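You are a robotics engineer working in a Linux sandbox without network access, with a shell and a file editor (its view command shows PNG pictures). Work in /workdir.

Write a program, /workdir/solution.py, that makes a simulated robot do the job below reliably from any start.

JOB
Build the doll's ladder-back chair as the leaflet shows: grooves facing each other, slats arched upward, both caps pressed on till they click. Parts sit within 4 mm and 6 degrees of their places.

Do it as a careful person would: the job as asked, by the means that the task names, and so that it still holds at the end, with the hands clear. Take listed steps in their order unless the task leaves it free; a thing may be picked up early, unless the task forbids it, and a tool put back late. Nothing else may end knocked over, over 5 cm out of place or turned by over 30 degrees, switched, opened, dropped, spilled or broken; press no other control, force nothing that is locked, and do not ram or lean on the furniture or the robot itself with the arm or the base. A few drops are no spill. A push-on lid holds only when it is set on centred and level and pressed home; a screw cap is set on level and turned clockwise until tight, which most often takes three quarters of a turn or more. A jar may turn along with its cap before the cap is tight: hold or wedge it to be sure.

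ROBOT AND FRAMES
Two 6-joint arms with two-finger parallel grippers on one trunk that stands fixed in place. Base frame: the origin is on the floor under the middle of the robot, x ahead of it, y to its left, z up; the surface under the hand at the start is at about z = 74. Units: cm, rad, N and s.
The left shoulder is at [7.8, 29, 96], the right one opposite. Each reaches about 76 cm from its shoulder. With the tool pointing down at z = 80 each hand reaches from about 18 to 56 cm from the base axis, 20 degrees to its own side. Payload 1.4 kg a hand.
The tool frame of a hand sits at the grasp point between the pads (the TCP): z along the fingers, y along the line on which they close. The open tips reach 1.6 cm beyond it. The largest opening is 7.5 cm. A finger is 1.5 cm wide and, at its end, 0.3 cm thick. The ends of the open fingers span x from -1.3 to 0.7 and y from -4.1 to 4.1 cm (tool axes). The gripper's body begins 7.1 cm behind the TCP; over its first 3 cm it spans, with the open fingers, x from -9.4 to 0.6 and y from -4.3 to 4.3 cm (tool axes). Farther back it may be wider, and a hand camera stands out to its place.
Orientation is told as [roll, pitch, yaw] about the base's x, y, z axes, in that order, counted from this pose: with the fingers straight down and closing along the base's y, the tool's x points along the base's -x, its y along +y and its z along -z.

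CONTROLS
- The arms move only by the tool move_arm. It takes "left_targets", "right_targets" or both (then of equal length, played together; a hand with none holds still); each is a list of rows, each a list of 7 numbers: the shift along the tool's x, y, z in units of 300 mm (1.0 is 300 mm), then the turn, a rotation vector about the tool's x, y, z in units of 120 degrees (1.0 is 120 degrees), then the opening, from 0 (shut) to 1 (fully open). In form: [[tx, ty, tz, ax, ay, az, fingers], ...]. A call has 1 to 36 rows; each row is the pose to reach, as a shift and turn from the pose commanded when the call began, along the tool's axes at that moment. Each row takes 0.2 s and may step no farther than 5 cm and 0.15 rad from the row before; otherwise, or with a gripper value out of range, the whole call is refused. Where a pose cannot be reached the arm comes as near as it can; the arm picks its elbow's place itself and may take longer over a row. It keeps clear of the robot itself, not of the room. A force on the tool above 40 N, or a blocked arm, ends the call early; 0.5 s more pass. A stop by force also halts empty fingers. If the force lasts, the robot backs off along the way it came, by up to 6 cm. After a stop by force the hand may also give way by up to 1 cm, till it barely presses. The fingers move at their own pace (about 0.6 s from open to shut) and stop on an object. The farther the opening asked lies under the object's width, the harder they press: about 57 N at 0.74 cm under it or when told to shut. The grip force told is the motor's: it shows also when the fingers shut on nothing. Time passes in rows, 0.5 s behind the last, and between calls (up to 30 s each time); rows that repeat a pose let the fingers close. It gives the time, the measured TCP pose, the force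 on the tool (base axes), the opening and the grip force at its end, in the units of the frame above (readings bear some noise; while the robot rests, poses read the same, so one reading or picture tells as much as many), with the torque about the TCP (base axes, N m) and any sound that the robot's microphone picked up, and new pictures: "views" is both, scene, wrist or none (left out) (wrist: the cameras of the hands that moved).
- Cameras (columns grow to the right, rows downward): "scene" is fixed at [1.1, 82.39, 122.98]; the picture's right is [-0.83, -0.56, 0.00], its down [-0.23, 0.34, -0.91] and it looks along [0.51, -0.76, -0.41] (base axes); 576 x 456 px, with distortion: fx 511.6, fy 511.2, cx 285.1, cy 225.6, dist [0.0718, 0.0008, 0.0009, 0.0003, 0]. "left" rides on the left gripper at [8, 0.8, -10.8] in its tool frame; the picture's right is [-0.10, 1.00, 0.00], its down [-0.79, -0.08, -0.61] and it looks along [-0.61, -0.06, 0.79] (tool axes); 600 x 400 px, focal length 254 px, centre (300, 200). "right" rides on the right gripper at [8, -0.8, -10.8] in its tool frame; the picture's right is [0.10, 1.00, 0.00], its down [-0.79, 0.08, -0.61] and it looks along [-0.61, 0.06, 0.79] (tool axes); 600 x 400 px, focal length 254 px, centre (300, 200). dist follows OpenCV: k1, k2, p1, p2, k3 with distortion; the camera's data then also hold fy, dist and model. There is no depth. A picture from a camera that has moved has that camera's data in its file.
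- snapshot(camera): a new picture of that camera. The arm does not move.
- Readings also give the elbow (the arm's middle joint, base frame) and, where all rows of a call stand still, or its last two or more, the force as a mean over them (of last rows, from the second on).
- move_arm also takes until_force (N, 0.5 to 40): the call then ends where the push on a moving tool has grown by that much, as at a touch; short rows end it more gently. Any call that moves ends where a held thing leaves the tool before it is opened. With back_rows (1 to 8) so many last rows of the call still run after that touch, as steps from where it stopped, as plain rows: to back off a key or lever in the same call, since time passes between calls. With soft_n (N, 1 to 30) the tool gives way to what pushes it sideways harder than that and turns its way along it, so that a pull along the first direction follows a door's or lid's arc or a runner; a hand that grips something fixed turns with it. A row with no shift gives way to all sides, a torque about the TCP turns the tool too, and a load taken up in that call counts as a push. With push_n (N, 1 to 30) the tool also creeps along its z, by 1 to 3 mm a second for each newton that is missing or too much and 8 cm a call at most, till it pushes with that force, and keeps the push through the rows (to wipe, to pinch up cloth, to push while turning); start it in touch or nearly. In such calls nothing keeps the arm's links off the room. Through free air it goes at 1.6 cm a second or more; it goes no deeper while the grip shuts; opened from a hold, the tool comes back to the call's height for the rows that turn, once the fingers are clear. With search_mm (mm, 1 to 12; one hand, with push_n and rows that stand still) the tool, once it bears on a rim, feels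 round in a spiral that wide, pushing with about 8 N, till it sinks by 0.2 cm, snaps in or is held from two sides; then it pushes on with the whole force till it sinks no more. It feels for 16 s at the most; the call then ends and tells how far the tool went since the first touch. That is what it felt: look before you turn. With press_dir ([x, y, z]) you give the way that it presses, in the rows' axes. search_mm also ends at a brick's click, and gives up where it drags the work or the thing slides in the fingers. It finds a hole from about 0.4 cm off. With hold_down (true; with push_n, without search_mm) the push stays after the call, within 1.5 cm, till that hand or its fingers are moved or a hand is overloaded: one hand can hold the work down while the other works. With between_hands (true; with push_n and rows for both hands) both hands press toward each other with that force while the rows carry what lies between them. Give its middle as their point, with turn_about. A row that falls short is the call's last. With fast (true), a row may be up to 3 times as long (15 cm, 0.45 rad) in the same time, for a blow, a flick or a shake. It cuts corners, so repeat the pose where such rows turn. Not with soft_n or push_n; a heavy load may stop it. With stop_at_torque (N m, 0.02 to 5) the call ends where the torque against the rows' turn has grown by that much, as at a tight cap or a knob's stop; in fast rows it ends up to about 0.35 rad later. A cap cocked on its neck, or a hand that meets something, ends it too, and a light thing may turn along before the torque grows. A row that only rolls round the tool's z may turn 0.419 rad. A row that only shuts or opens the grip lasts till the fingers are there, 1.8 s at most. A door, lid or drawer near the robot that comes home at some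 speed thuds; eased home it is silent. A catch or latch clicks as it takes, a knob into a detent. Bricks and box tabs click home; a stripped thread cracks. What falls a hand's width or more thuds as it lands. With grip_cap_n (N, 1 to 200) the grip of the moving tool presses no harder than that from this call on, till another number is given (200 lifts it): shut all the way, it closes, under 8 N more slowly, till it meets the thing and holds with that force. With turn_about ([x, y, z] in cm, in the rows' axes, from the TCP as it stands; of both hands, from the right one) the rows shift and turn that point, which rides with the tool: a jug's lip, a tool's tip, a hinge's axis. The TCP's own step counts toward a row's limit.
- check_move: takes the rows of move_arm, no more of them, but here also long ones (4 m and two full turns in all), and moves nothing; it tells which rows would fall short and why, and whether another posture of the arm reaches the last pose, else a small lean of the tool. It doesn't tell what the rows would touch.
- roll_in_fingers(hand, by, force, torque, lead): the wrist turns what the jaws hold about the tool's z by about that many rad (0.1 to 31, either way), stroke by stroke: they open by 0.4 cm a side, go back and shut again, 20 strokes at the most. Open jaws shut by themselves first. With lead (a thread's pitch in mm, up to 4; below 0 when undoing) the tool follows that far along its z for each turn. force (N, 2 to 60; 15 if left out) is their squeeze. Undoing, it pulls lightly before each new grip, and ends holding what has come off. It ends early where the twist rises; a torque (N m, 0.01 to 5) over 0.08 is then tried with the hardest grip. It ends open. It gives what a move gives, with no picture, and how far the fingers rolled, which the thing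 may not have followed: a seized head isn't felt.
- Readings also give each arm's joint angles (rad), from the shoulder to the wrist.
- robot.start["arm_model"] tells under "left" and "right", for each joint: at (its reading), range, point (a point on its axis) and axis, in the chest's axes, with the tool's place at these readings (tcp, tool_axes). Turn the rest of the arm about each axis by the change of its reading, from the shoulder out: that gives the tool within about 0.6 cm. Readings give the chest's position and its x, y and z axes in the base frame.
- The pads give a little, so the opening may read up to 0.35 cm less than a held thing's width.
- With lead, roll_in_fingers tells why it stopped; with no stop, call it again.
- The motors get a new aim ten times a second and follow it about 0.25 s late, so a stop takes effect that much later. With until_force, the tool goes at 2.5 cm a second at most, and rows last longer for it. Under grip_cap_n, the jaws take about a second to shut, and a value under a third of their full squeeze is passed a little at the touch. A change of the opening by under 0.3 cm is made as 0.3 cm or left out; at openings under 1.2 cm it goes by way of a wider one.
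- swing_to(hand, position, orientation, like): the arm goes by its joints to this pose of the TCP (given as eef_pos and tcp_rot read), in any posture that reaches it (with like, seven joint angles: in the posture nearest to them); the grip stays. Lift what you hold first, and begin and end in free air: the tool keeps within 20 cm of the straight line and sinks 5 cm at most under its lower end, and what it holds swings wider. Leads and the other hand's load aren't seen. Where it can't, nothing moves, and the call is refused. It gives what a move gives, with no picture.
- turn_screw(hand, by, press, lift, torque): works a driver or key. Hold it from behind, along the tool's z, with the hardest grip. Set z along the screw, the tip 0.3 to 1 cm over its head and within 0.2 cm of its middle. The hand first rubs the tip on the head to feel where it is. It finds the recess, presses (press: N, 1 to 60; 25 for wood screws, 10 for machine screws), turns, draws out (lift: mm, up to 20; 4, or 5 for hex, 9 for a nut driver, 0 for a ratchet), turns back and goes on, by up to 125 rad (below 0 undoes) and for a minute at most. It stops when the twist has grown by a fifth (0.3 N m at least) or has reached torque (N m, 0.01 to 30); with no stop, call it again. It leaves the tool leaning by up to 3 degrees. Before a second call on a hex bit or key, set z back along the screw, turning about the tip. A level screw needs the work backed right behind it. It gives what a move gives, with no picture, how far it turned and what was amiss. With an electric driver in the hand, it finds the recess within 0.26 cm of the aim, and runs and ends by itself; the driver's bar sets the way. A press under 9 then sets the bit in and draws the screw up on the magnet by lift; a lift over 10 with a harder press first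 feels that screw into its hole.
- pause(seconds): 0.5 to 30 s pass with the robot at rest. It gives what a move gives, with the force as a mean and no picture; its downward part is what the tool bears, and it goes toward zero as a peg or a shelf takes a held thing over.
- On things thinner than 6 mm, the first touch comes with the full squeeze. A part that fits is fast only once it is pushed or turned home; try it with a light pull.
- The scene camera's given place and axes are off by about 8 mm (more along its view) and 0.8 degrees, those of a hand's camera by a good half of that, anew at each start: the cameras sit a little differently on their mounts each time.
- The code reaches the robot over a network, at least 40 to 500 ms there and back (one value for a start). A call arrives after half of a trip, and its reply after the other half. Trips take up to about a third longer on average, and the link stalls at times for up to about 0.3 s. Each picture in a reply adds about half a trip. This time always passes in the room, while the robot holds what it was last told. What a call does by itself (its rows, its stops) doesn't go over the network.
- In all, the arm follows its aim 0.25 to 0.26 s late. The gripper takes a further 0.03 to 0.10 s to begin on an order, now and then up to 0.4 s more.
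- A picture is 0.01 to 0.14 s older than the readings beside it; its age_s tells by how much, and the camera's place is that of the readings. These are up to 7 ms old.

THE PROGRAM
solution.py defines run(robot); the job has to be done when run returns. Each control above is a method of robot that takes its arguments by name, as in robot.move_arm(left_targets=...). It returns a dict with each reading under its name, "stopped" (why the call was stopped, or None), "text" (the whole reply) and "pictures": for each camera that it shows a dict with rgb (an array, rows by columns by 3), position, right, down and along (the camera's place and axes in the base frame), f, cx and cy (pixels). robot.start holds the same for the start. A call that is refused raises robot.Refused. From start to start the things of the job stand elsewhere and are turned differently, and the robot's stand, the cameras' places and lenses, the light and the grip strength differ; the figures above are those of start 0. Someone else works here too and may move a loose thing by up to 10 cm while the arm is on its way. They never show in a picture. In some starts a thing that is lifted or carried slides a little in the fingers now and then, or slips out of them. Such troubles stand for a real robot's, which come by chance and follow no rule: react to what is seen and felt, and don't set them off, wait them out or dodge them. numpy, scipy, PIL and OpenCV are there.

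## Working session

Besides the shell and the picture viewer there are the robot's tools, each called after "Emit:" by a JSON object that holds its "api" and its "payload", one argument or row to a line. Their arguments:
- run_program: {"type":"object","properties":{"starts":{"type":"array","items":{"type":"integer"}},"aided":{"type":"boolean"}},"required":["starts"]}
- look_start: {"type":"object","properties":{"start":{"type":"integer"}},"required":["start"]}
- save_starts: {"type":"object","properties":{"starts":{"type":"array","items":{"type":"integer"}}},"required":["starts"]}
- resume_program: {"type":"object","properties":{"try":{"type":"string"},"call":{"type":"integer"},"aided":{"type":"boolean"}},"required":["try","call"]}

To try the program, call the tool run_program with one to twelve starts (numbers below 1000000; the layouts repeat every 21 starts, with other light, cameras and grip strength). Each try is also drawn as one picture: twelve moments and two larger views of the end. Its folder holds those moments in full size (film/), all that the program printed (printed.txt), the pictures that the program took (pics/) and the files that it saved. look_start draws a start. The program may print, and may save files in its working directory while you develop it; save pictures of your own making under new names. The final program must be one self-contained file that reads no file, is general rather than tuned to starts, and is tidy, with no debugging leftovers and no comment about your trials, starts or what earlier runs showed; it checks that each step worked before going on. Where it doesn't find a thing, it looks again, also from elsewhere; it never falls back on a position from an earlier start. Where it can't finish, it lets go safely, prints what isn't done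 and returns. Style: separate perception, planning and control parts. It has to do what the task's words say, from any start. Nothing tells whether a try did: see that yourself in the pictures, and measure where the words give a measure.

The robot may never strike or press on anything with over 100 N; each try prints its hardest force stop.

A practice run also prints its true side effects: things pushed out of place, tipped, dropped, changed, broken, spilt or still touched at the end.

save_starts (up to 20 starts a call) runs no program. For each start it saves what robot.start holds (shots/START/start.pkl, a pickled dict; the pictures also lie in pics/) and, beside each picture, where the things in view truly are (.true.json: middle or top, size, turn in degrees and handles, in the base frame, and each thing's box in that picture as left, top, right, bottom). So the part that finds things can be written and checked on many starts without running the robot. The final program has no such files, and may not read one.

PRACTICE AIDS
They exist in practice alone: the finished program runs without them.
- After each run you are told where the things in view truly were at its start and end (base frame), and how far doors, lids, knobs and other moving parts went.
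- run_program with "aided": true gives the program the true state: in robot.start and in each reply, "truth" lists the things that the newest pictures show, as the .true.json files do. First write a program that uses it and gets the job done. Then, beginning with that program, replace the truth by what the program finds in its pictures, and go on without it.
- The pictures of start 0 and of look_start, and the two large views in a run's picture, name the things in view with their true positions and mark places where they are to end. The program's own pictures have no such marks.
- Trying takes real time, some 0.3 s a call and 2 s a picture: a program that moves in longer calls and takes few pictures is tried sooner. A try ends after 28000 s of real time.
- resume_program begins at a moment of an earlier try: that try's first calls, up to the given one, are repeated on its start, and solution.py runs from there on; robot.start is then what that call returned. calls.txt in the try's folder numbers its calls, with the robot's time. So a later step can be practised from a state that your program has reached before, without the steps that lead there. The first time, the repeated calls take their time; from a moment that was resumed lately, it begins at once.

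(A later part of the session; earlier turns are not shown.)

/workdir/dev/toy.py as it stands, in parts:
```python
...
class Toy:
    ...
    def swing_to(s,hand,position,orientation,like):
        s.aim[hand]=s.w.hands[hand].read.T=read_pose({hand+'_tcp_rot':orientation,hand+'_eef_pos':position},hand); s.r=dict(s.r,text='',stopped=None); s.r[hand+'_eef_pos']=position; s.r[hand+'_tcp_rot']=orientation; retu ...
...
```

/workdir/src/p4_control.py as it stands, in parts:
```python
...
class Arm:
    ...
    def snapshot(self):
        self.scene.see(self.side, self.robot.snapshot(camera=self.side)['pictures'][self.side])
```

Emit:
{"api": "run_program", "payload": {
  "starts": [112,113,114,115,116,117,118,119,120,121,122,123]
}}

```text
start 112: the program ran to its end; ended at 907 s after 398 calls; force stops 0; side effects: none; picture: runs/025_start112/film.png
truly, at the start (base frame, cm): doll chair frame middle [49.6, -8.5, 78.2], turned 87.0 degrees; grooved post middle [52.3, 20.5, 82.6], turned 179.0 degrees; grooved post middle [53.5, -27.1, 82.6], turned 166.0 degrees; arched slat middle [39.4, 31.7, 76.6], turned -91.0 degrees; arched slat middle [46.4, 31.6, 76.6], turned -91.0 degrees; arched slat middle [53.4, 31.5, 76.6], turned -91.0 degrees; seat pad middle [46.3, -41.1, 75.7], turned 131.0 degrees; post cap middle [48.1, 24.2, 76.0], turned 60.0 degrees; post cap middle [58.8, -22.9, 76.0], turned 156.0 degrees; parts board middle [46.2, -31.4, 75.3], turned -104.0 degrees; parts board middle [46.4, 26.6, 75.3], turned -91.0 degrees
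truly, at the end (base frame, cm): doll chair frame middle [36.6, 1.0, 78.2], turned -75.0 degrees; grooved post middle [41.1, -2.2, 88.4], turned 106.0 degrees; grooved post middle [38.9, 6.0, 88.4], turned -75.0 degrees; arched slat middle [40.0, 1.9, 93.5], turned 105.0 degrees; arched slat middle [40.0, 1.8, 89.9], turned 105.0 degrees; arched slat middle [40.0, 1.9, 86.3], turned 105.0 degrees; seat pad middle [35.8, 0.8, 82.8], turned -75.0 degrees; post cap middle [38.9, 6.0, 96.7], turned 36.0 degrees; post cap middle [41.1, -2.2, 96.7], turned -180.0 degrees; parts board middle [46.2, 26.6, 75.3], turned -91.0 degrees; parts board middle [46.2, -31.4, 75.3], turned -104.0 degrees
The chair is built.

start 113: the program ran to its end; ended at 822 s after 448 calls; force stops 0; side effects: none; picture: runs/025_start113/film.png
truly, at the start (base frame, cm): doll chair frame middle [55.1, 0.7, 78.2], turned -72.0 degrees; grooved post middle [50.6, 26.9, 82.6], turned 176.0 degrees; grooved post middle [51.1, -21.4, 82.6], turned -179.0 degrees; arched slat middle [38.5, 38.8, 76.6], turned -94.0 degrees; arched slat middle [45.5, 38.3, 76.6], turned -94.0 degrees; arched slat middle [52.5, 37.7, 76.6], turned -94.0 degrees; seat pad middle [44.7, -35.2, 75.7], turned 147.0 degrees; post cap middle [61.2, 25.2, 75.2], turned -12.0 degrees; post cap middle [34.3, -21.1, 76.0], turned -127.0 degrees; parts board middle [45.2, -27.4, 75.3], turned -89.0 degrees; parts board middle [45.1, 33.3, 75.3], turned -94.0 degrees
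truly, at the end (base frame, cm): doll chair frame middle [36.7, 0.3, 78.2], turned -75.0 degrees; grooved post middle [41.3, -2.8, 88.4], turned 105.0 degrees; grooved post middle [39.1, 5.3, 88.4], turned -76.0 degrees; arched slat middle [40.2, 1.2, 93.5], turned 105.0 degrees; arched slat middle [40.2, 1.2, 89.9], turned 106.0 degrees; arched slat middle [40.2, 1.2, 86.3], turned 105.0 degrees; seat pad middle [35.9, 0.1, 82.8], turned -75.0 degrees; post cap middle [39.1, 5.3, 96.7], turned -38.0 degrees; post cap middle [41.3, -2.8, 96.7], turned -116.0 degrees; parts board middle [45.1, -27.4, 75.3], turned -89.0 degrees; parts board middle [45.0, 33.3, 75.3], turned -95.0 degrees
The chair is built.

start 114: the program ran to its end; ended at 1603 s after 524 calls; force stops 0; side effects: none; picture: runs/025_start114/film.png
truly, at the start (base frame, cm): doll chair frame middle [50.6, -7.1, 78.2], turned -100.0 degrees; grooved post middle [52.0, 22.0, 82.6], turned -176.0 degrees; grooved post middle [53.7, -25.1, 82.6], turned 171.0 degrees; arched slat middle [38.3, 32.1, 76.6], turned -86.0 degrees; arched slat middle [45.3, 32.6, 76.6], turned -86.0 degrees; arched slat middle [52.3, 33.0, 76.6], turned -86.0 degrees; seat pad middle [43.3, -39.3, 75.7], turned -100.0 degrees; post cap middle [57.1, 32.7, 76.0], turned -130.0 degrees; post cap middle [40.7, -28.6, 76.0], turned -124.0 degrees; parts board middle [46.8, -30.1, 75.3], turned -99.0 degrees; parts board middle [45.6, 27.6, 75.3], turned -86.0 degrees
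truly, at the end (base frame, cm): doll chair frame middle [36.7, 0.6, 78.2], turned -74.0 degrees; grooved post middle [41.3, -2.5, 88.4], turned 106.0 degrees; grooved post middle [39.0, 5.6, 88.4], turned -75.0 degrees; arched slat middle [40.1, 1.6, 86.3], turned 106.0 degrees; arched slat middle [40.1, 1.5, 89.9], turned -74.0 degrees; seat pad middle [43.3, -39.2, 75.7], turned -100.0 degrees; post cap middle [53.1, 33.6, 76.0], turned -126.0 degrees; post cap middle [40.6, -28.6, 76.0], turned -124.0 degrees; parts board middle [42.0, 27.7, 75.3], turned -82.0 degrees; parts board middle [46.8, -30.1, 75.3], turned -99.0 degrees
Setback: the slat has slipped out.
Setback: the slat has slipped out.
Setback: the fingers did not close on the slat.
Setback: the slat has slipped out.
Setback: the slat is not where it was.
Setback: the slat is not where it was.
Setback: the fingers did not close on the slat.
Setback: the slat is not where it was.
Setback: no hand gets a good hold of the slat.
Setback: the slat is not where it was.
Setback: the slat is not where it was.
Setback: the fingers did not close on the slat.
Not done: slat, cap, cap, pad.

start 115: the program ran to its end; ended at 840 s after 404 calls; force stops 0; side effects: none; picture: runs/025_start115/film.png
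truly, at the start (base frame, cm): doll chair frame middle [54.4, 2.8, 78.2], turned 104.0 degrees; grooved post middle [55.4, 20.0, 82.6], turned -174.0 degrees; grooved post middle [59.1, -31.1, 82.6], turned 167.0 degrees; arched slat middle [41.4, 29.7, 76.6], turned -84.0 degrees; arched slat middle [48.3, 30.4, 76.6], turned -84.0 degrees; arched slat middle [55.3, 31.0, 76.6], turned -84.0 degrees; seat pad middle [52.8, -43.7, 75.7], turned 154.0 degrees; post cap middle [47.6, 15.1, 76.0], turned -58.0 degrees; post cap middle [43.0, -37.5, 76.0], turned 44.0 degrees; parts board middle [51.9, -35.5, 75.3], turned -103.0 degrees; parts board middle [48.8, 25.4, 75.3], turned -84.0 degrees
truly, at the end (base frame, cm): doll chair frame middle [36.4, 1.3, 78.2], turned -74.0 degrees; grooved post middle [41.0, -1.8, 88.4], turned 106.0 degrees; grooved post middle [38.7, 6.3, 88.4], turned -75.0 degrees; arched slat middle [39.8, 2.3, 93.5], turned -74.0 degrees; arched slat middle [39.8, 2.3, 89.9], turned -74.0 degrees; arched slat middle [39.8, 2.2, 86.3], turned -74.0 degrees; seat pad middle [35.6, 1.1, 82.8], turned -74.0 degrees; post cap middle [38.7, 6.3, 96.7], turned -71.0 degrees; post cap middle [41.0, -1.8, 96.7], turned 111.0 degrees; parts board middle [48.6, 25.4, 75.3], turned -84.0 degrees; parts board middle [51.8, -35.5, 75.3], turned -103.0 degrees
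The chair is built.

start 116: the program ran to its end; ended at 851 s after 392 calls; force stops 0; side effects: none; picture: runs/025_start116/film.png
truly, at the start (base frame, cm): doll chair frame middle [53.2, -4.5, 78.2], turned -35.0 degrees; grooved post middle [48.9, 23.6, 82.6], turned 173.0 degrees; grooved post middle [50.7, -22.1, 82.6], turned -170.0 degrees; arched slat middle [37.4, 36.1, 76.6], turned -97.0 degrees; arched slat middle [44.3, 35.2, 76.6], turned -97.0 degrees; arched slat middle [51.3, 34.4, 76.6], turned -97.0 degrees; seat pad middle [44.1, -40.4, 75.7], turned -154.0 degrees; post cap middle [37.4, 29.1, 76.0], turned -41.0 degrees; post cap middle [38.0, -31.1, 76.0], turned -94.0 degrees; parts board middle [43.7, 30.3, 75.3], turned -97.0 degrees; parts board middle [45.8, -29.0, 75.3], turned -80.0 degrees
truly, at the end (base frame, cm): doll chair frame middle [36.4, 0.3, 78.2], turned -74.0 degrees; grooved post middle [41.0, -2.8, 88.4], turned 106.0 degrees; grooved post middle [38.7, 5.3, 88.4], turned -74.0 degrees; arched slat middle [39.9, 1.3, 93.5], turned 106.0 degrees; arched slat middle [39.9, 1.2, 89.9], turned 105.0 degrees; arched slat middle [39.9, 1.3, 86.3], turned 106.0 degrees; seat pad middle [35.7, 0.0, 82.8], turned -74.0 degrees; post cap middle [38.7, 5.3, 96.7], turned -67.0 degrees; post cap middle [41.0, -2.8, 96.7], turned -56.0 degrees; parts board middle [43.6, 30.3, 75.3], turned -97.0 degrees; parts board middle [45.8, -29.0, 75.3], turned -80.0 degrees
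The chair is built.

start 117: the program ran to its end; ended at 1079 s after 436 calls; force stops 0; side effects: none; picture: runs/025_start117/film.png
truly, at the start (base frame, cm): doll chair frame middle [55.2, -1.4, 78.2], turned 25.0 degrees; grooved post middle [52.5, 26.4, 82.6], turned -170.0 degrees; grooved post middle [53.8, -26.0, 82.6], turned 166.0 degrees; arched slat middle [37.8, 35.0, 76.6], turned -80.0 degrees; arched slat middle [44.7, 36.2, 76.6], turned -80.0 degrees; arched slat middle [51.5, 37.4, 76.6], turned -80.0 degrees; seat pad middle [45.9, -32.4, 75.7], turned -2.0 degrees; post cap middle [47.9, 23.4, 76.0], turned -14.0 degrees; post cap middle [49.0, -13.1, 75.2], turned -82.0 degrees; parts board middle [45.5, 31.3, 75.3], turned -80.0 degrees; parts board middle [46.6, -30.5, 75.3], turned -104.0 degrees
truly, at the end (base frame, cm): doll chair frame middle [36.1, 0.1, 78.2], turned -72.0 degrees; grooved post middle [40.8, -2.8, 88.4], turned 108.0 degrees; grooved post middle [38.2, 5.2, 88.4], turned -72.0 degrees; arched slat middle [39.5, 1.3, 93.5], turned -72.0 degrees; arched slat middle [39.5, 1.2, 89.9], turned -72.0 degrees; arched slat middle [39.5, 1.2, 86.3], turned -72.0 degrees; seat pad middle [35.4, -0.2, 82.8], turned 108.0 degrees; post cap middle [40.8, -2.8, 96.7], turned -91.0 degrees; post cap middle [38.2, 5.2, 96.9], turned 117.0 degrees; parts board middle [44.9, 31.3, 75.3], turned -80.0 degrees; parts board middle [46.5, -30.4, 75.3], turned -104.0 degrees
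Setback: the cap has slipped out.
Setback: the cap has yet to be pressed home.
The chair is built.

start 118: the program ran to its end; ended at 1080 s after 472 calls; force stops 0; side effects: none; picture: runs/025_start118/film.png
truly, at the start (base frame, cm): doll chair frame middle [53.4, 2.5, 78.2], turned 70.0 degrees; grooved post middle [52.9, 29.2, 82.6], turned -177.0 degrees; grooved post middle [51.9, -17.0, 82.6], turned -175.0 degrees; arched slat middle [39.4, 39.6, 76.6], turned -87.0 degrees; arched slat middle [46.4, 39.9, 76.6], turned -87.0 degrees; arched slat middle [53.4, 40.3, 76.6], turned -87.0 degrees; seat pad middle [43.1, -29.9, 75.7], turned 176.0 degrees; post cap middle [32.4, 31.2, 75.2], turned -69.0 degrees; post cap middle [52.6, -23.8, 76.0], turned -100.0 degrees; parts board middle [46.4, -23.5, 75.3], turned -85.0 degrees; parts board middle [46.6, 34.9, 75.3], turned -87.0 degrees
truly, at the end (base frame, cm): doll chair frame middle [36.7, 0.8, 78.2], turned -75.0 degrees; grooved post middle [41.3, -2.3, 88.4], turned 105.0 degrees; grooved post middle [39.1, 5.8, 88.4], turned -75.0 degrees; arched slat middle [40.2, 1.8, 93.5], turned 105.0 degrees; arched slat middle [40.2, 1.7, 89.9], turned -75.0 degrees; arched slat middle [40.2, 1.7, 86.3], turned 105.0 degrees; seat pad middle [36.0, 0.6, 82.8], turned -75.0 degrees; post cap middle [39.1, 5.8, 96.7], turned 164.0 degrees; post cap middle [41.3, -2.3, 96.7], turned -60.0 degrees; parts board middle [46.4, -23.5, 75.3], turned -85.0 degrees; parts board middle [46.5, 34.9, 75.3], turned -87.0 degrees
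Setback: the slat has slipped out.
The chair is built.

start 119: the program ran to its end; ended at 887 s after 421 calls; force stops 0; side effects: none; picture: runs/025_start119/film.png
truly, at the start (base frame, cm): doll chair frame middle [54.0, 0.2, 78.2], turned 53.0 degrees; grooved post middle [51.4, 23.6, 82.6], turned 172.0 degrees; grooved post middle [54.2, -26.8, 82.6], turned -177.0 degrees; arched slat middle [40.1, 36.3, 76.6], turned -98.0 degrees; arched slat middle [47.0, 35.3, 76.6], turned -98.0 degrees; arched slat middle [54.0, 34.3, 76.6], turned -98.0 degrees; seat pad middle [43.9, -32.9, 75.7], turned -14.0 degrees; post cap middle [51.2, 13.7, 75.2], turned -146.0 degrees; post cap middle [41.0, -25.0, 76.0], turned -164.0 degrees; parts board middle [46.3, 30.4, 75.3], turned -98.0 degrees; parts board middle [48.5, -33.1, 75.3], turned -87.0 degrees
truly, at the end (base frame, cm): doll chair frame middle [36.7, 0.8, 78.2], turned -74.0 degrees; grooved post middle [41.3, -2.3, 88.4], turned 106.0 degrees; grooved post middle [38.9, 5.8, 88.4], turned -74.0 degrees; arched slat middle [40.1, 1.8, 93.5], turned 106.0 degrees; arched slat middle [40.1, 1.8, 89.9], turned 107.0 degrees; arched slat middle [40.1, 1.8, 86.3], turned 107.0 degrees; seat pad middle [35.9, 0.5, 82.8], turned 106.0 degrees; post cap middle [38.9, 5.8, 96.7], turned -157.0 degrees; post cap middle [41.3, -2.3, 96.7], turned -118.0 degrees; parts board middle [46.2, 30.4, 75.3], turned -98.0 degrees; parts board middle [48.4, -33.1, 75.3], turned -87.0 degrees
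The chair is built.

start 120: the program ran to its end; ended at 758 s after 363 calls; force stops 0; side effects: none; picture: runs/025_start120/film.png
truly, at the start (base frame, cm): doll chair frame middle [50.1, 1.2, 78.2], turned -86.0 degrees; grooved post middle [45.7, 33.4, 82.6], turned 174.0 degrees; grooved post middle [48.4, -17.6, 82.6], turned -179.0 degrees; arched slat middle [33.8, 45.6, 76.6], turned -96.0 degrees; arched slat middle [40.8, 44.9, 76.6], turned -96.0 degrees; arched slat middle [47.7, 44.3, 76.6], turned -96.0 degrees; seat pad middle [39.4, -24.1, 75.7], turned -162.0 degrees; post cap middle [51.1, 49.6, 76.0], turned 165.0 degrees; post cap middle [26.3, -8.9, 75.2], turned 92.0 degrees; parts board middle [42.5, -23.7, 75.3], turned -89.0 degrees; parts board middle [40.3, 40.0, 75.3], turned -96.0 degrees
truly, at the end (base frame, cm): doll chair frame middle [36.5, 0.9, 78.2], turned -74.0 degrees; grooved post middle [41.1, -2.2, 88.4], turned 106.0 degrees; grooved post middle [38.8, 5.9, 88.4], turned -75.0 degrees; arched slat middle [40.0, 1.8, 93.5], turned 106.0 degrees; arched slat middle [39.9, 1.8, 89.9], turned 105.0 degrees; arched slat middle [39.9, 1.9, 86.3], turned 105.0 degrees; seat pad middle [35.7, 0.7, 82.8], turned -75.0 degrees; post cap middle [38.8, 5.9, 96.7], turned 103.0 degrees; post cap middle [41.1, -2.2, 96.7], turned 60.0 degrees; parts board middle [42.4, -23.7, 75.3], turned -89.0 degrees; parts board middle [40.1, 40.0, 75.3], turned -96.0 degrees
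The chair is built.

start 121: the program ran to its end; ended at 897 s after 373 calls; force stops 0; side effects: none; picture: runs/025_start121/film.png
truly, at the start (base frame, cm): doll chair frame middle [54.3, 7.6, 78.2], turned -61.0 degrees; grooved post middle [49.0, 36.0, 82.6], turned -175.0 degrees; grooved post middle [51.9, -10.2, 82.6], turned -165.0 degrees; arched slat middle [35.0, 45.8, 76.6], turned -85.0 degrees; arched slat middle [42.0, 46.5, 76.6], turned -85.0 degrees; arched slat middle [49.0, 47.1, 76.6], turned -85.0 degrees; seat pad middle [46.3, -25.7, 75.7], turned -65.0 degrees; post cap middle [52.9, 48.7, 76.0], turned -115.0 degrees; post cap middle [46.2, -8.2, 76.0], turned -152.0 degrees; parts board middle [42.5, 41.5, 75.3], turned -85.0 degrees; parts board middle [47.6, -17.5, 75.3], turned -75.0 degrees
truly, at the end (base frame, cm): doll chair frame middle [36.4, 0.7, 78.2], turned -71.0 degrees; grooved post middle [41.2, -2.1, 88.4], turned 109.0 degrees; grooved post middle [38.4, 5.9, 88.4], turned -71.0 degrees; arched slat middle [39.8, 1.9, 93.5], turned 109.0 degrees; arched slat middle [39.8, 1.9, 89.9], turned 109.0 degrees; arched slat middle [39.8, 1.9, 86.3], turned 109.0 degrees; seat pad middle [35.7, 0.4, 82.8], turned 109.0 degrees; post cap middle [38.4, 5.9, 96.7], turned -159.0 degrees; post cap middle [41.2, -2.1, 96.7], turned -147.0 degrees; parts board middle [47.5, -17.5, 75.3], turned -75.0 degrees; parts board middle [42.2, 41.4, 75.3], turned -85.0 degrees
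The chair is built.

start 122: the program ran to its end; ended at 764 s after 373 calls; force stops 0; side effects: none; picture: runs/025_start122/film.png
truly, at the start (base frame, cm): doll chair frame middle [53.8, 1.7, 78.2], turned -146.0 degrees; grooved post middle [53.3, 33.2, 82.6], turned -164.0 degrees; grooved post middle [52.1, -19.4, 82.6], turned -171.0 degrees; arched slat middle [37.8, 40.1, 76.6], turned -74.0 degrees; arched slat middle [44.5, 42.1, 76.6], turned -74.0 degrees; arched slat middle [51.2, 44.0, 76.6], turned -74.0 degrees; seat pad middle [46.3, -31.1, 75.7], turned -175.0 degrees; post cap middle [50.1, 36.3, 76.0], turned 42.0 degrees; post cap middle [51.3, -9.5, 75.2], turned -37.0 degrees; parts board middle [45.9, 37.3, 75.3], turned -74.0 degrees; parts board middle [47.1, -26.3, 75.3], turned -81.0 degrees
truly, at the end (base frame, cm): doll chair frame middle [36.2, 1.0, 78.2], turned -74.0 degrees; grooved post middle [40.9, -2.0, 88.4], turned 106.0 degrees; grooved post middle [38.5, 6.0, 88.4], turned -74.0 degrees; arched slat middle [39.7, 2.0, 93.5], turned 106.0 degrees; arched slat middle [39.7, 2.0, 89.9], turned 106.0 degrees; arched slat middle [39.6, 2.0, 86.3], turned 106.0 degrees; seat pad middle [35.5, 0.8, 82.8], turned -74.0 degrees; post cap middle [38.5, 6.0, 96.7], turned -9.0 degrees; post cap middle [40.9, -2.0, 96.7], turned -20.0 degrees; parts board middle [47.1, -26.3, 75.3], turned -81.0 degrees; parts board middle [45.7, 37.2, 75.3], turned -74.0 degrees
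The chair is built.

start 123: the program ran to its end; ended at 886 s after 431 calls; force stops 0; side effects: none; picture: runs/025_start123/film.png
truly, at the start (base frame, cm): doll chair frame middle [53.7, 10.1, 78.2], turned -151.0 degrees; grooved post middle [60.0, 28.2, 82.6], turned -170.0 degrees; grooved post middle [56.3, -19.0, 82.6], turned 170.0 degrees; arched slat middle [45.3, 36.8, 76.6], turned -80.0 degrees; arched slat middle [52.2, 38.0, 76.6], turned -80.0 degrees; arched slat middle [59.1, 39.3, 76.6], turned -80.0 degrees; seat pad middle [50.1, -34.1, 75.7], turned 129.0 degrees; post cap middle [43.4, 22.0, 76.0], turned 154.0 degrees; post cap middle [49.1, -16.8, 76.0], turned 4.0 degrees; parts board middle [49.3, -23.8, 75.3], turned -100.0 degrees; parts board middle [53.1, 33.1, 75.3], turned -80.0 degrees
truly, at the end (base frame, cm): doll chair frame middle [36.5, 1.0, 78.2], turned -75.0 degrees; grooved post middle [41.1, -2.1, 88.4], turned 105.0 degrees; grooved post middle [38.9, 6.0, 88.4], turned -75.0 degrees; arched slat middle [40.0, 2.0, 93.5], turned -75.0 degrees; arched slat middle [40.0, 2.0, 89.9], turned -75.0 degrees; arched slat middle [40.0, 2.0, 86.3], turned -75.0 degrees; seat pad middle [35.8, 0.8, 82.8], turned -75.0 degrees; post cap middle [38.9, 6.0, 96.7], turned 138.0 degrees; post cap middle [41.1, -2.1, 96.7], turned 26.0 degrees; parts board middle [49.2, -23.8, 75.3], turned -100.0 degrees; parts board middle [52.9, 33.1, 75.3], turned -80.0 degrees
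Setback: the cap has left its place.
The chair is built.
```

```bash
cd /workdir; ls runs/025_start117 runs/025_start117/pics | head -14; cat runs/025_start117/printed.txt; cat runs/025_start117/pics/$(ls runs/025_start117/pics | grep json | tail -1); ls runs/025_start117/pics | grep png | tail -60 | tr '\n' ' '; tail -130 runs/025_start117/calls.txt | awk '{printf "%s:%s%s ", $1, int($2), substr($4,1,2)}'
```

```text
runs/025_start117:
calls.txt
film
film.png
pics
printed.txt
solution.py

runs/025_start117/pics:
000_left.json
000_left.png
000_right.json
000_right.png
000_scene.json
Setback: the cap has slipped out.
Setback: the cap has yet to be pressed home.
The chair is built.
{"position": [21.01, -4.08, 99.08], "right": [0.3164, 0.9465, 0.0629], "down": [0.5617, -0.2403, 0.7917], "along": [0.7645, -0.2151, -0.6077], "f": 253.7, "cx": 300.0, "cy": 200.0, "age_s": 0.03}350_left.png 351_right.png 353_left.png 354_right.png 358_left.png 359_right.png 365_left.png 366_right.png 370_left.png 371_right.png 375_left.png 377_left.png 381_left.png 382_right.png 385_left.png 386_right.png 388_left.png 389_right.png 391_left.png 392_right.png 394_left.png 395_right.png 399_left.png 400_right.png 404_left.png 406_left.png 410_left.png 412_left.png 416_left.png 417_right.png 419_left.png 420_right.png 423_left.png 424_right.png 426_left.png 427_right.png 429_left.png 430_right.png 432_left.png 433_right.png 438_left.png 439_right.png 442_right.png 445_right.png 450_right.png 452_right.png 456_left.png 457_right.png 460_left.png 461_right.png 463_left.png 464_right.png 466_left.png 467_right.png 471_left.png 472_right.png 477_left.png 478_right.png 481_left.png 482_right.png 307:734mo 308:735sn 309:736sn 310:739mo 311:739sn 312:740sn 313:743mo 314:745mo 315:747mo 316:747sn 317:748sn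 318:753mo 319:754mo 320:759mo 321:760mo 322:762mo 323:762sn 324:763sn 325:770mo 326:777mo 327:778sn 328:779sn 329:787mo 330:791mo 331:793mo 332:794sn 333:799mo 334:799sn 335:802mo 336:804mo 337:806mo 338:807sn 339:807sn 340:811mo 341:811sn 342:812sn 343:818mo 344:818sn 345:819sn 346:825mo 347:825sn 348:826sn 349:831mo 350:831sn 351:832sn 352:837mo 353:838mo 354:841mo 355:841sn 356:842sn 357:852mo 358:854mo 359:855sn 360:861mo 361:862sn 362:865mo 363:867mo 364:870mo 365:870sn 366:878mo 367:879sn 368:881mo 369:888mo 370:891mo 371:892sn 372:892sn 373:898mo 374:899sn 375:899sn 376:904mo 377:904sn 378:905sn 379:909mo 380:909sn 381:910sn 382:913mo 383:914sn 384:915sn 385:919mo 386:919sn 387:920sn 388:927mo 389:930mo 390:931mo 391:933mo 392:934sn 393:934sn 394:940mo 395:943mo 396:943sn 397:947mo 398:947sn 399:950mo 400:952mo 401:955mo 402:959mo 403:960sn 404:969mo 405:970sn 406:972mo 407:993mo 408:996mo 409:996sn 410:997sn 411:1008mo 412:1008sn 413:1009sn 414:1013mo 415:1014sn 416:1015sn 417:1024mo 418:1025sn 419:1025sn 420:1031mo 421:1032mo 422:1034mo 423:1035sn 424:1036sn 425:1045mo 426:1048mo 427:1056mo 428:1057sn 429:1057sn 430:1064mo 431:1067mo 432:1067sn 433:1068sn 434:1073mo 435:1075mo 436:1078mo 
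```

View /workdir/runs/025_start114/film.png

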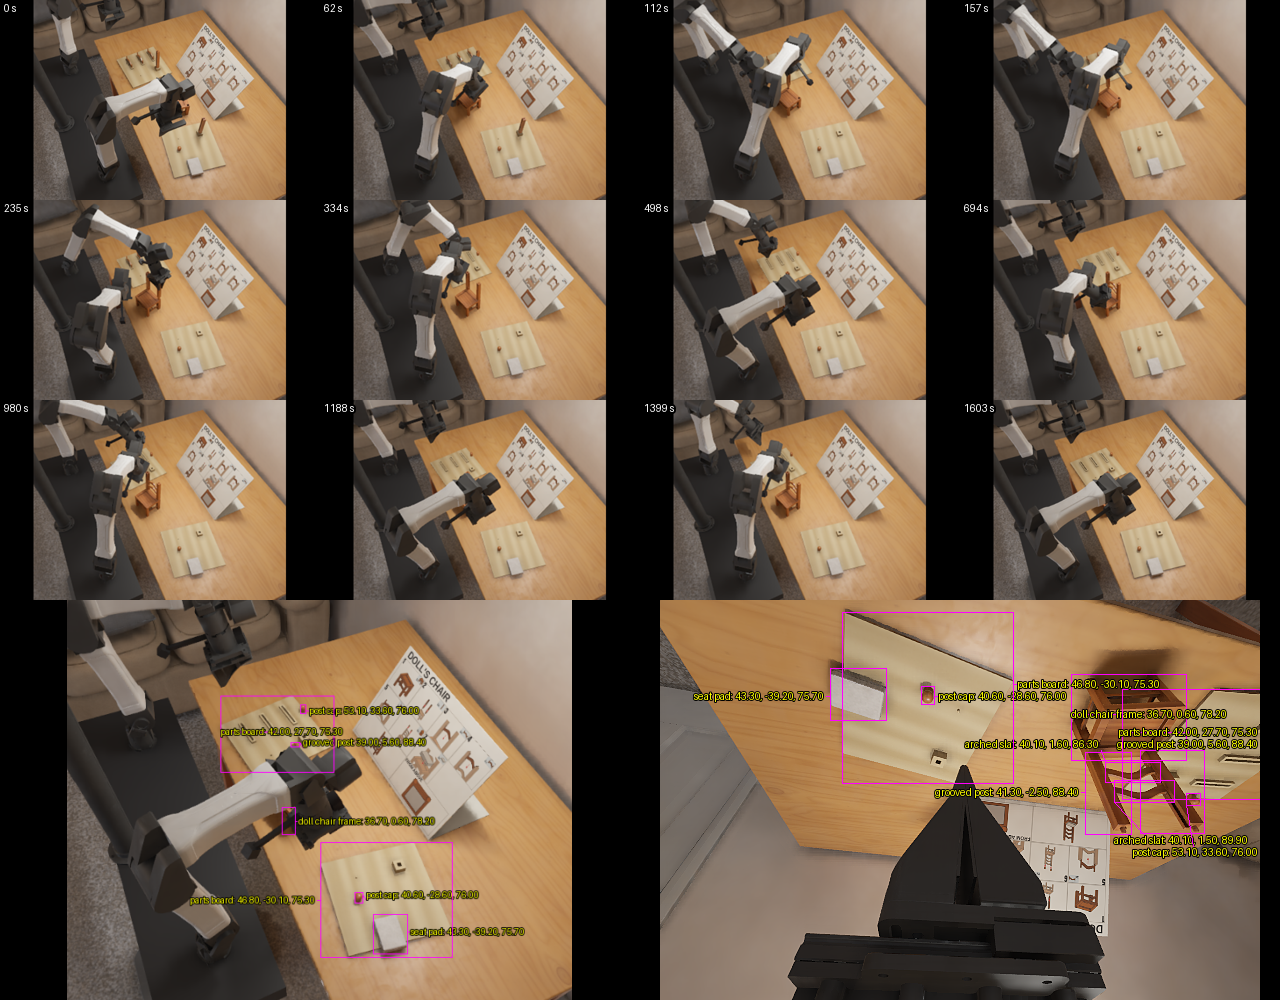

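```bash
cd /workdir/dev; cat > pics.py <<'E'
import cv2,sys,glob,numpy as np
run,cols,s=sys.argv[1],int(sys.argv[2]),float(sys.argv[3]); fs=sorted(glob.glob(f'/workdir/runs/{run}/pics/*.png')); ims=[]
num=lambda f:int(f.split('/')[-1].split('_')[0])
for a in sys.argv[4:]:
    side={'l':'left','r':'right'}.get(a[0],''); a=a.lstrip('lr'); lo,hi,st=(list(map(int,a.split(':')))+[None,None])[:3]
    for f in [f for f in fs if lo<=num(f)<=(hi or lo) and side in f][::st]:
        im=np.ascontiguousarray(cv2.resize(cv2.imread(f),None,fx=s,fy=s,interpolation=cv2.INTER_AREA if s<1 else cv2.INTER_CUBIC)[::-1,::-1]); cv2.putText(im,f.split('/')[-1][:5],(2,13),0,.5,(255,255,0),1); ims.append(im)
while len(ims)%cols: ims.append(ims[0]*0)
cv2.imwrite('/workdir/tmp/a.png',np.vstack([np.hstack(ims[i:i+cols]) for i in range(0,len(ims),cols)])); print(len(ims))
E
ls ../runs/025_start114/pics | tail -1; python pics.py 025_start114 6 0.42 l270:450
```

```text
571_left.png
48
```

View /workdir/tmp/a.png

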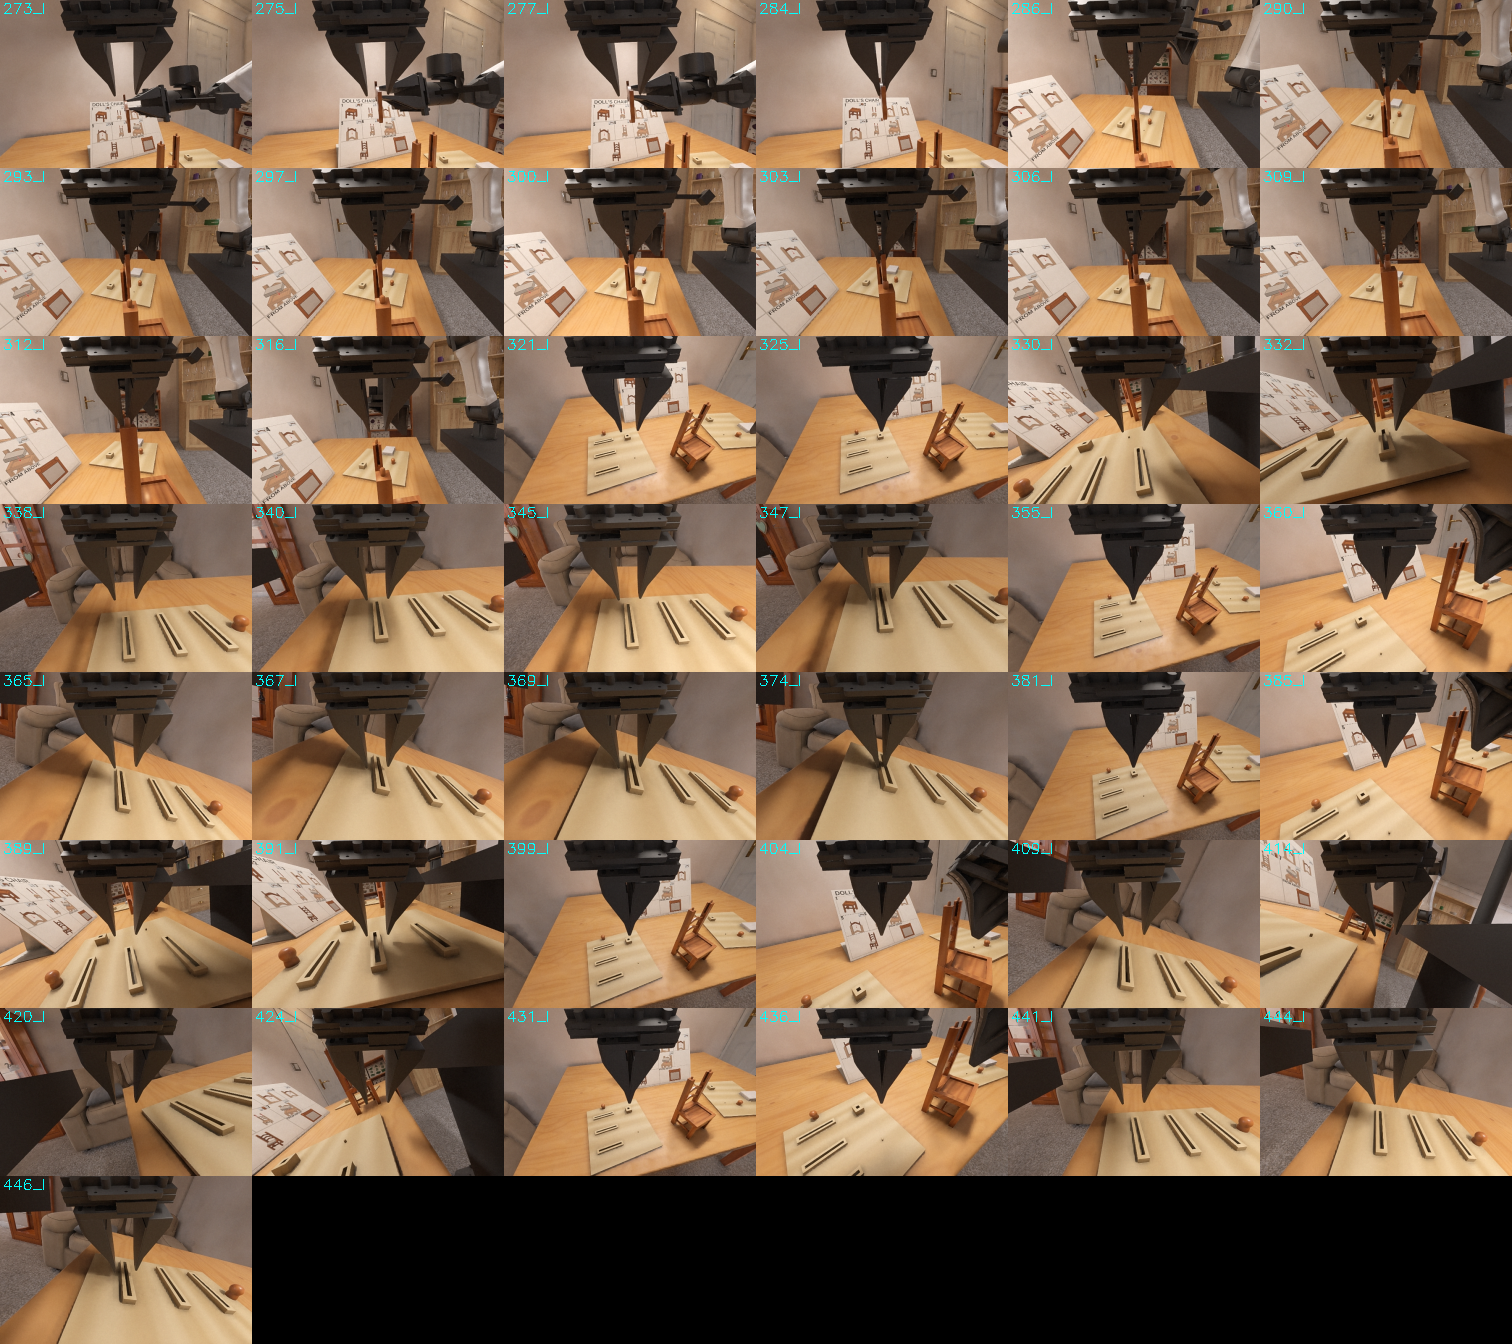

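```bash
cd /workdir/dev; python pics.py 025_start114 6 0.42 l150:272
```

```text
30
```

View /workdir/tmp/a.png

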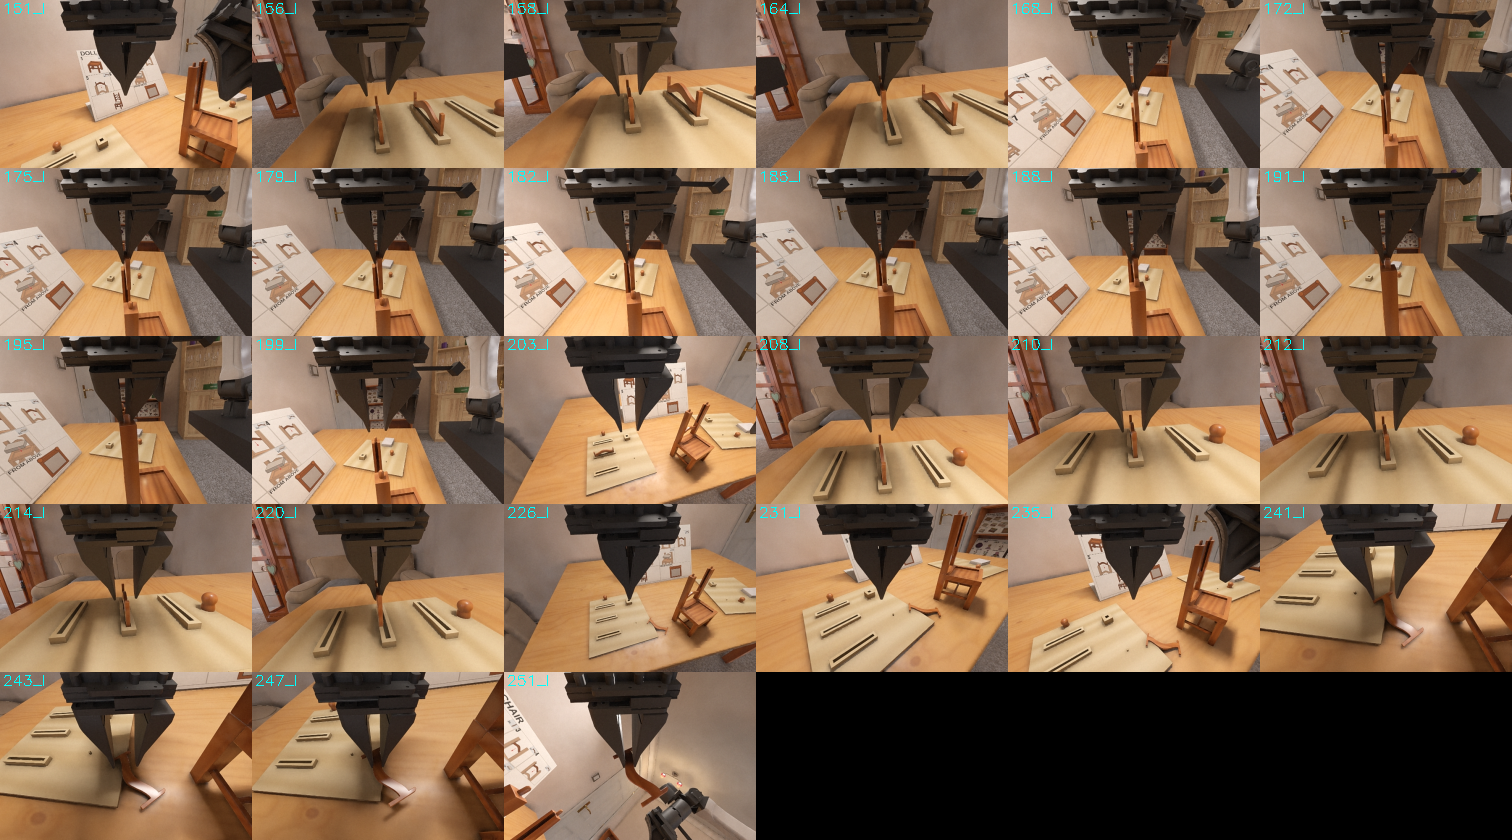

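```bash
cd /workdir/dev; python pics.py 025_start114 3 0.8 118:152; ls ../runs/025_start114/film; sed -n 100,135p ../runs/025_start114/calls.txt | awk '{printf "%s:%s%s ", $1, int($2), substr($4,1,2)}'
```

```text
12
00_0s.png
01_62s.png
02_112s.png
03_157s.png
04_235s.png
05_334s.png
06_498s.png
07_694s.png
08_980s.png
09_1188s.png
10_1399s.png
11_1603s.png
100:251mo 101:254mo 102:254sn 103:255sn 104:262mo 105:267mo 106:270mo 107:270sn 108:273mo 109:274sn 110:276mo 111:278mo 112:281mo 113:284mo 114:285sn 115:292mo 116:294mo 117:295sw 118:296mo 119:298mo 120:298sn 121:298sn 122:309mo 123:316mo 124:317sn 125:317sn 126:324mo 127:326mo 128:328mo 129:329sn 130:333mo 131:333sn 132:335mo 133:339mo 134:341mo 135:345mo 
```

View /workdir/tmp/a.png

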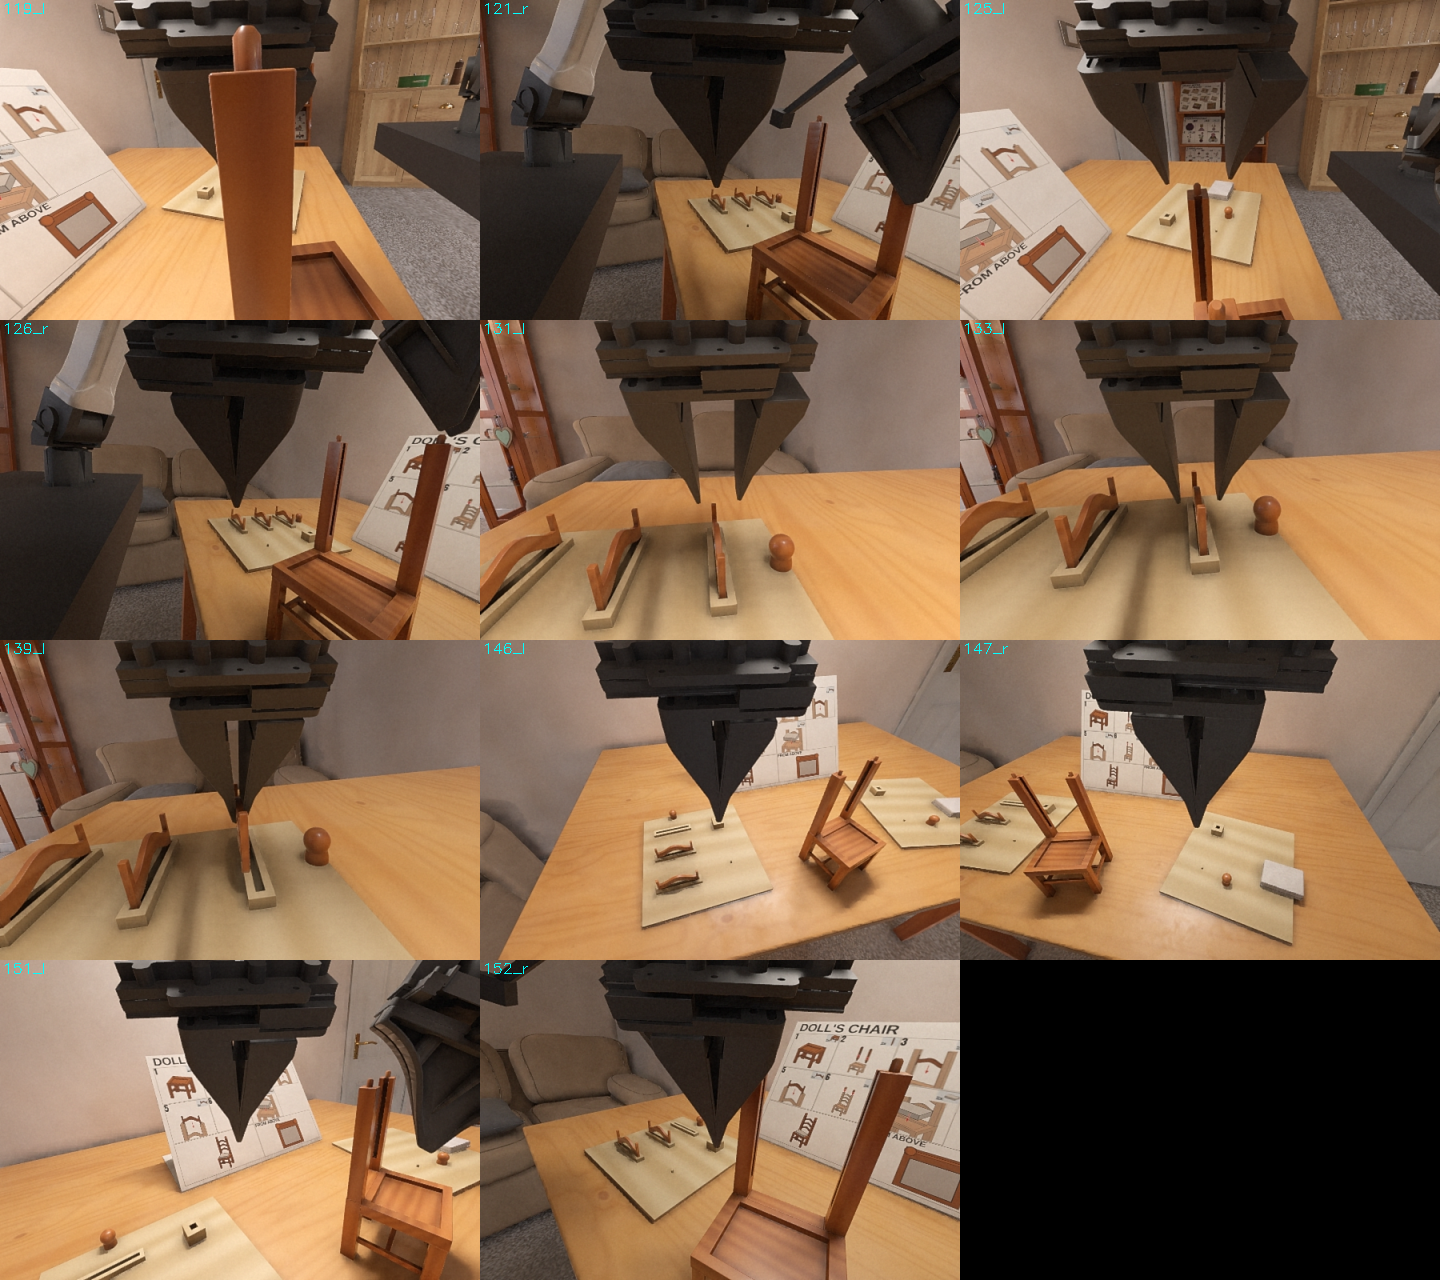

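```bash
cd /workdir/dev; python -c "
import cv2,numpy as np
a=[cv2.imread('../runs/025_start114/film/'+n) for n in ('04_235s.png','05_334s.png','06_498s.png','07_694s.png')]; print(a[0].shape)
a=[cv2.resize(x,None,fx=1.3,fy=1.3,interpolation=cv2.INTER_CUBIC) for x in a]
cv2.imwrite('../tmp/a.png',np.vstack([np.hstack(a[:2]),np.hstack(a[2:])]))"
```

```text
(400, 640, 3)
```

View /workdir/tmp/a.png

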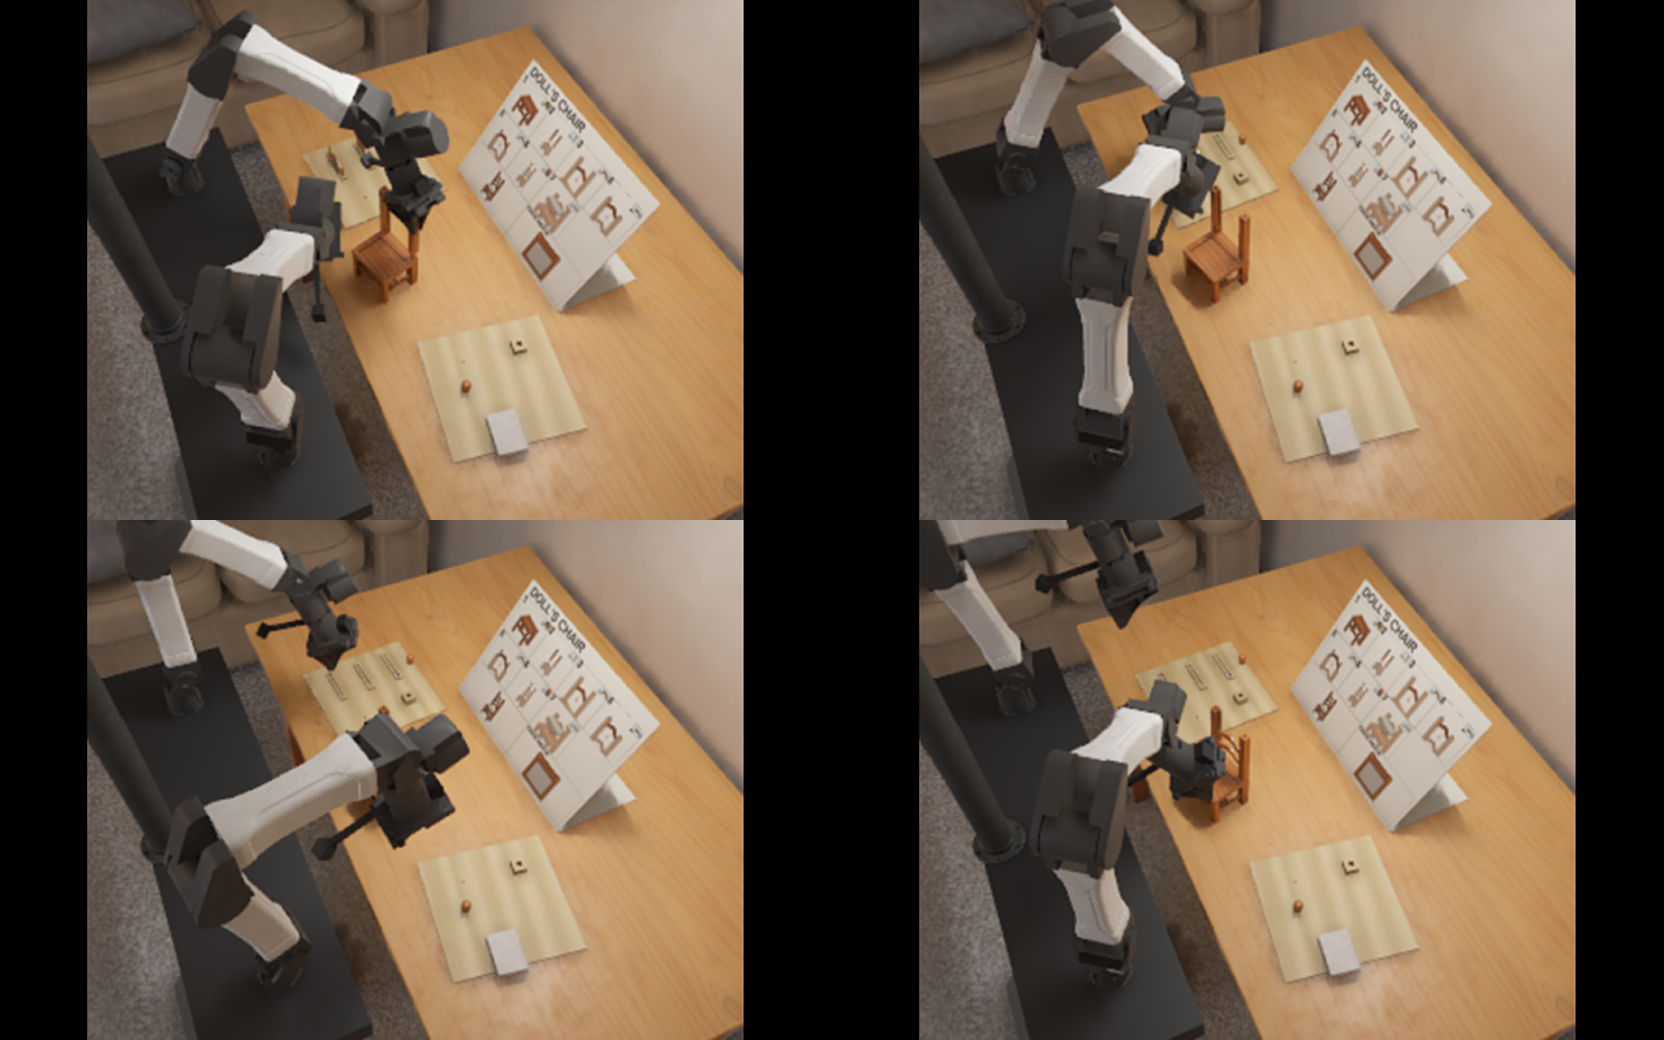

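```bash
cd /workdir; cat > solution.py <<'E'
def run(robot):
    def show(r): print([(t['name'],t['centre']) for t in r.get('truth',[]) if 'slat' in t['name']])
    print(robot.start['text'][:900]); show(robot.start)
    for c in ('scene','left','right'): show(robot.snapshot(camera=c))
    robot.swing_to(hand='left',position=[30,30,106],orientation=[0,0,0])
    for p,o in (([30,25,102],[0,0.45,0]),([28,10,108],[0,0.45,-0.6]),([50,45,100],[0,-0.6,-0.9])):
        try: robot.swing_to(hand='left',position=p,orientation=o); show(robot.snapshot(camera='left'))
        except robot.Refused as e: print(e)
E
```

```text
(no output)
```

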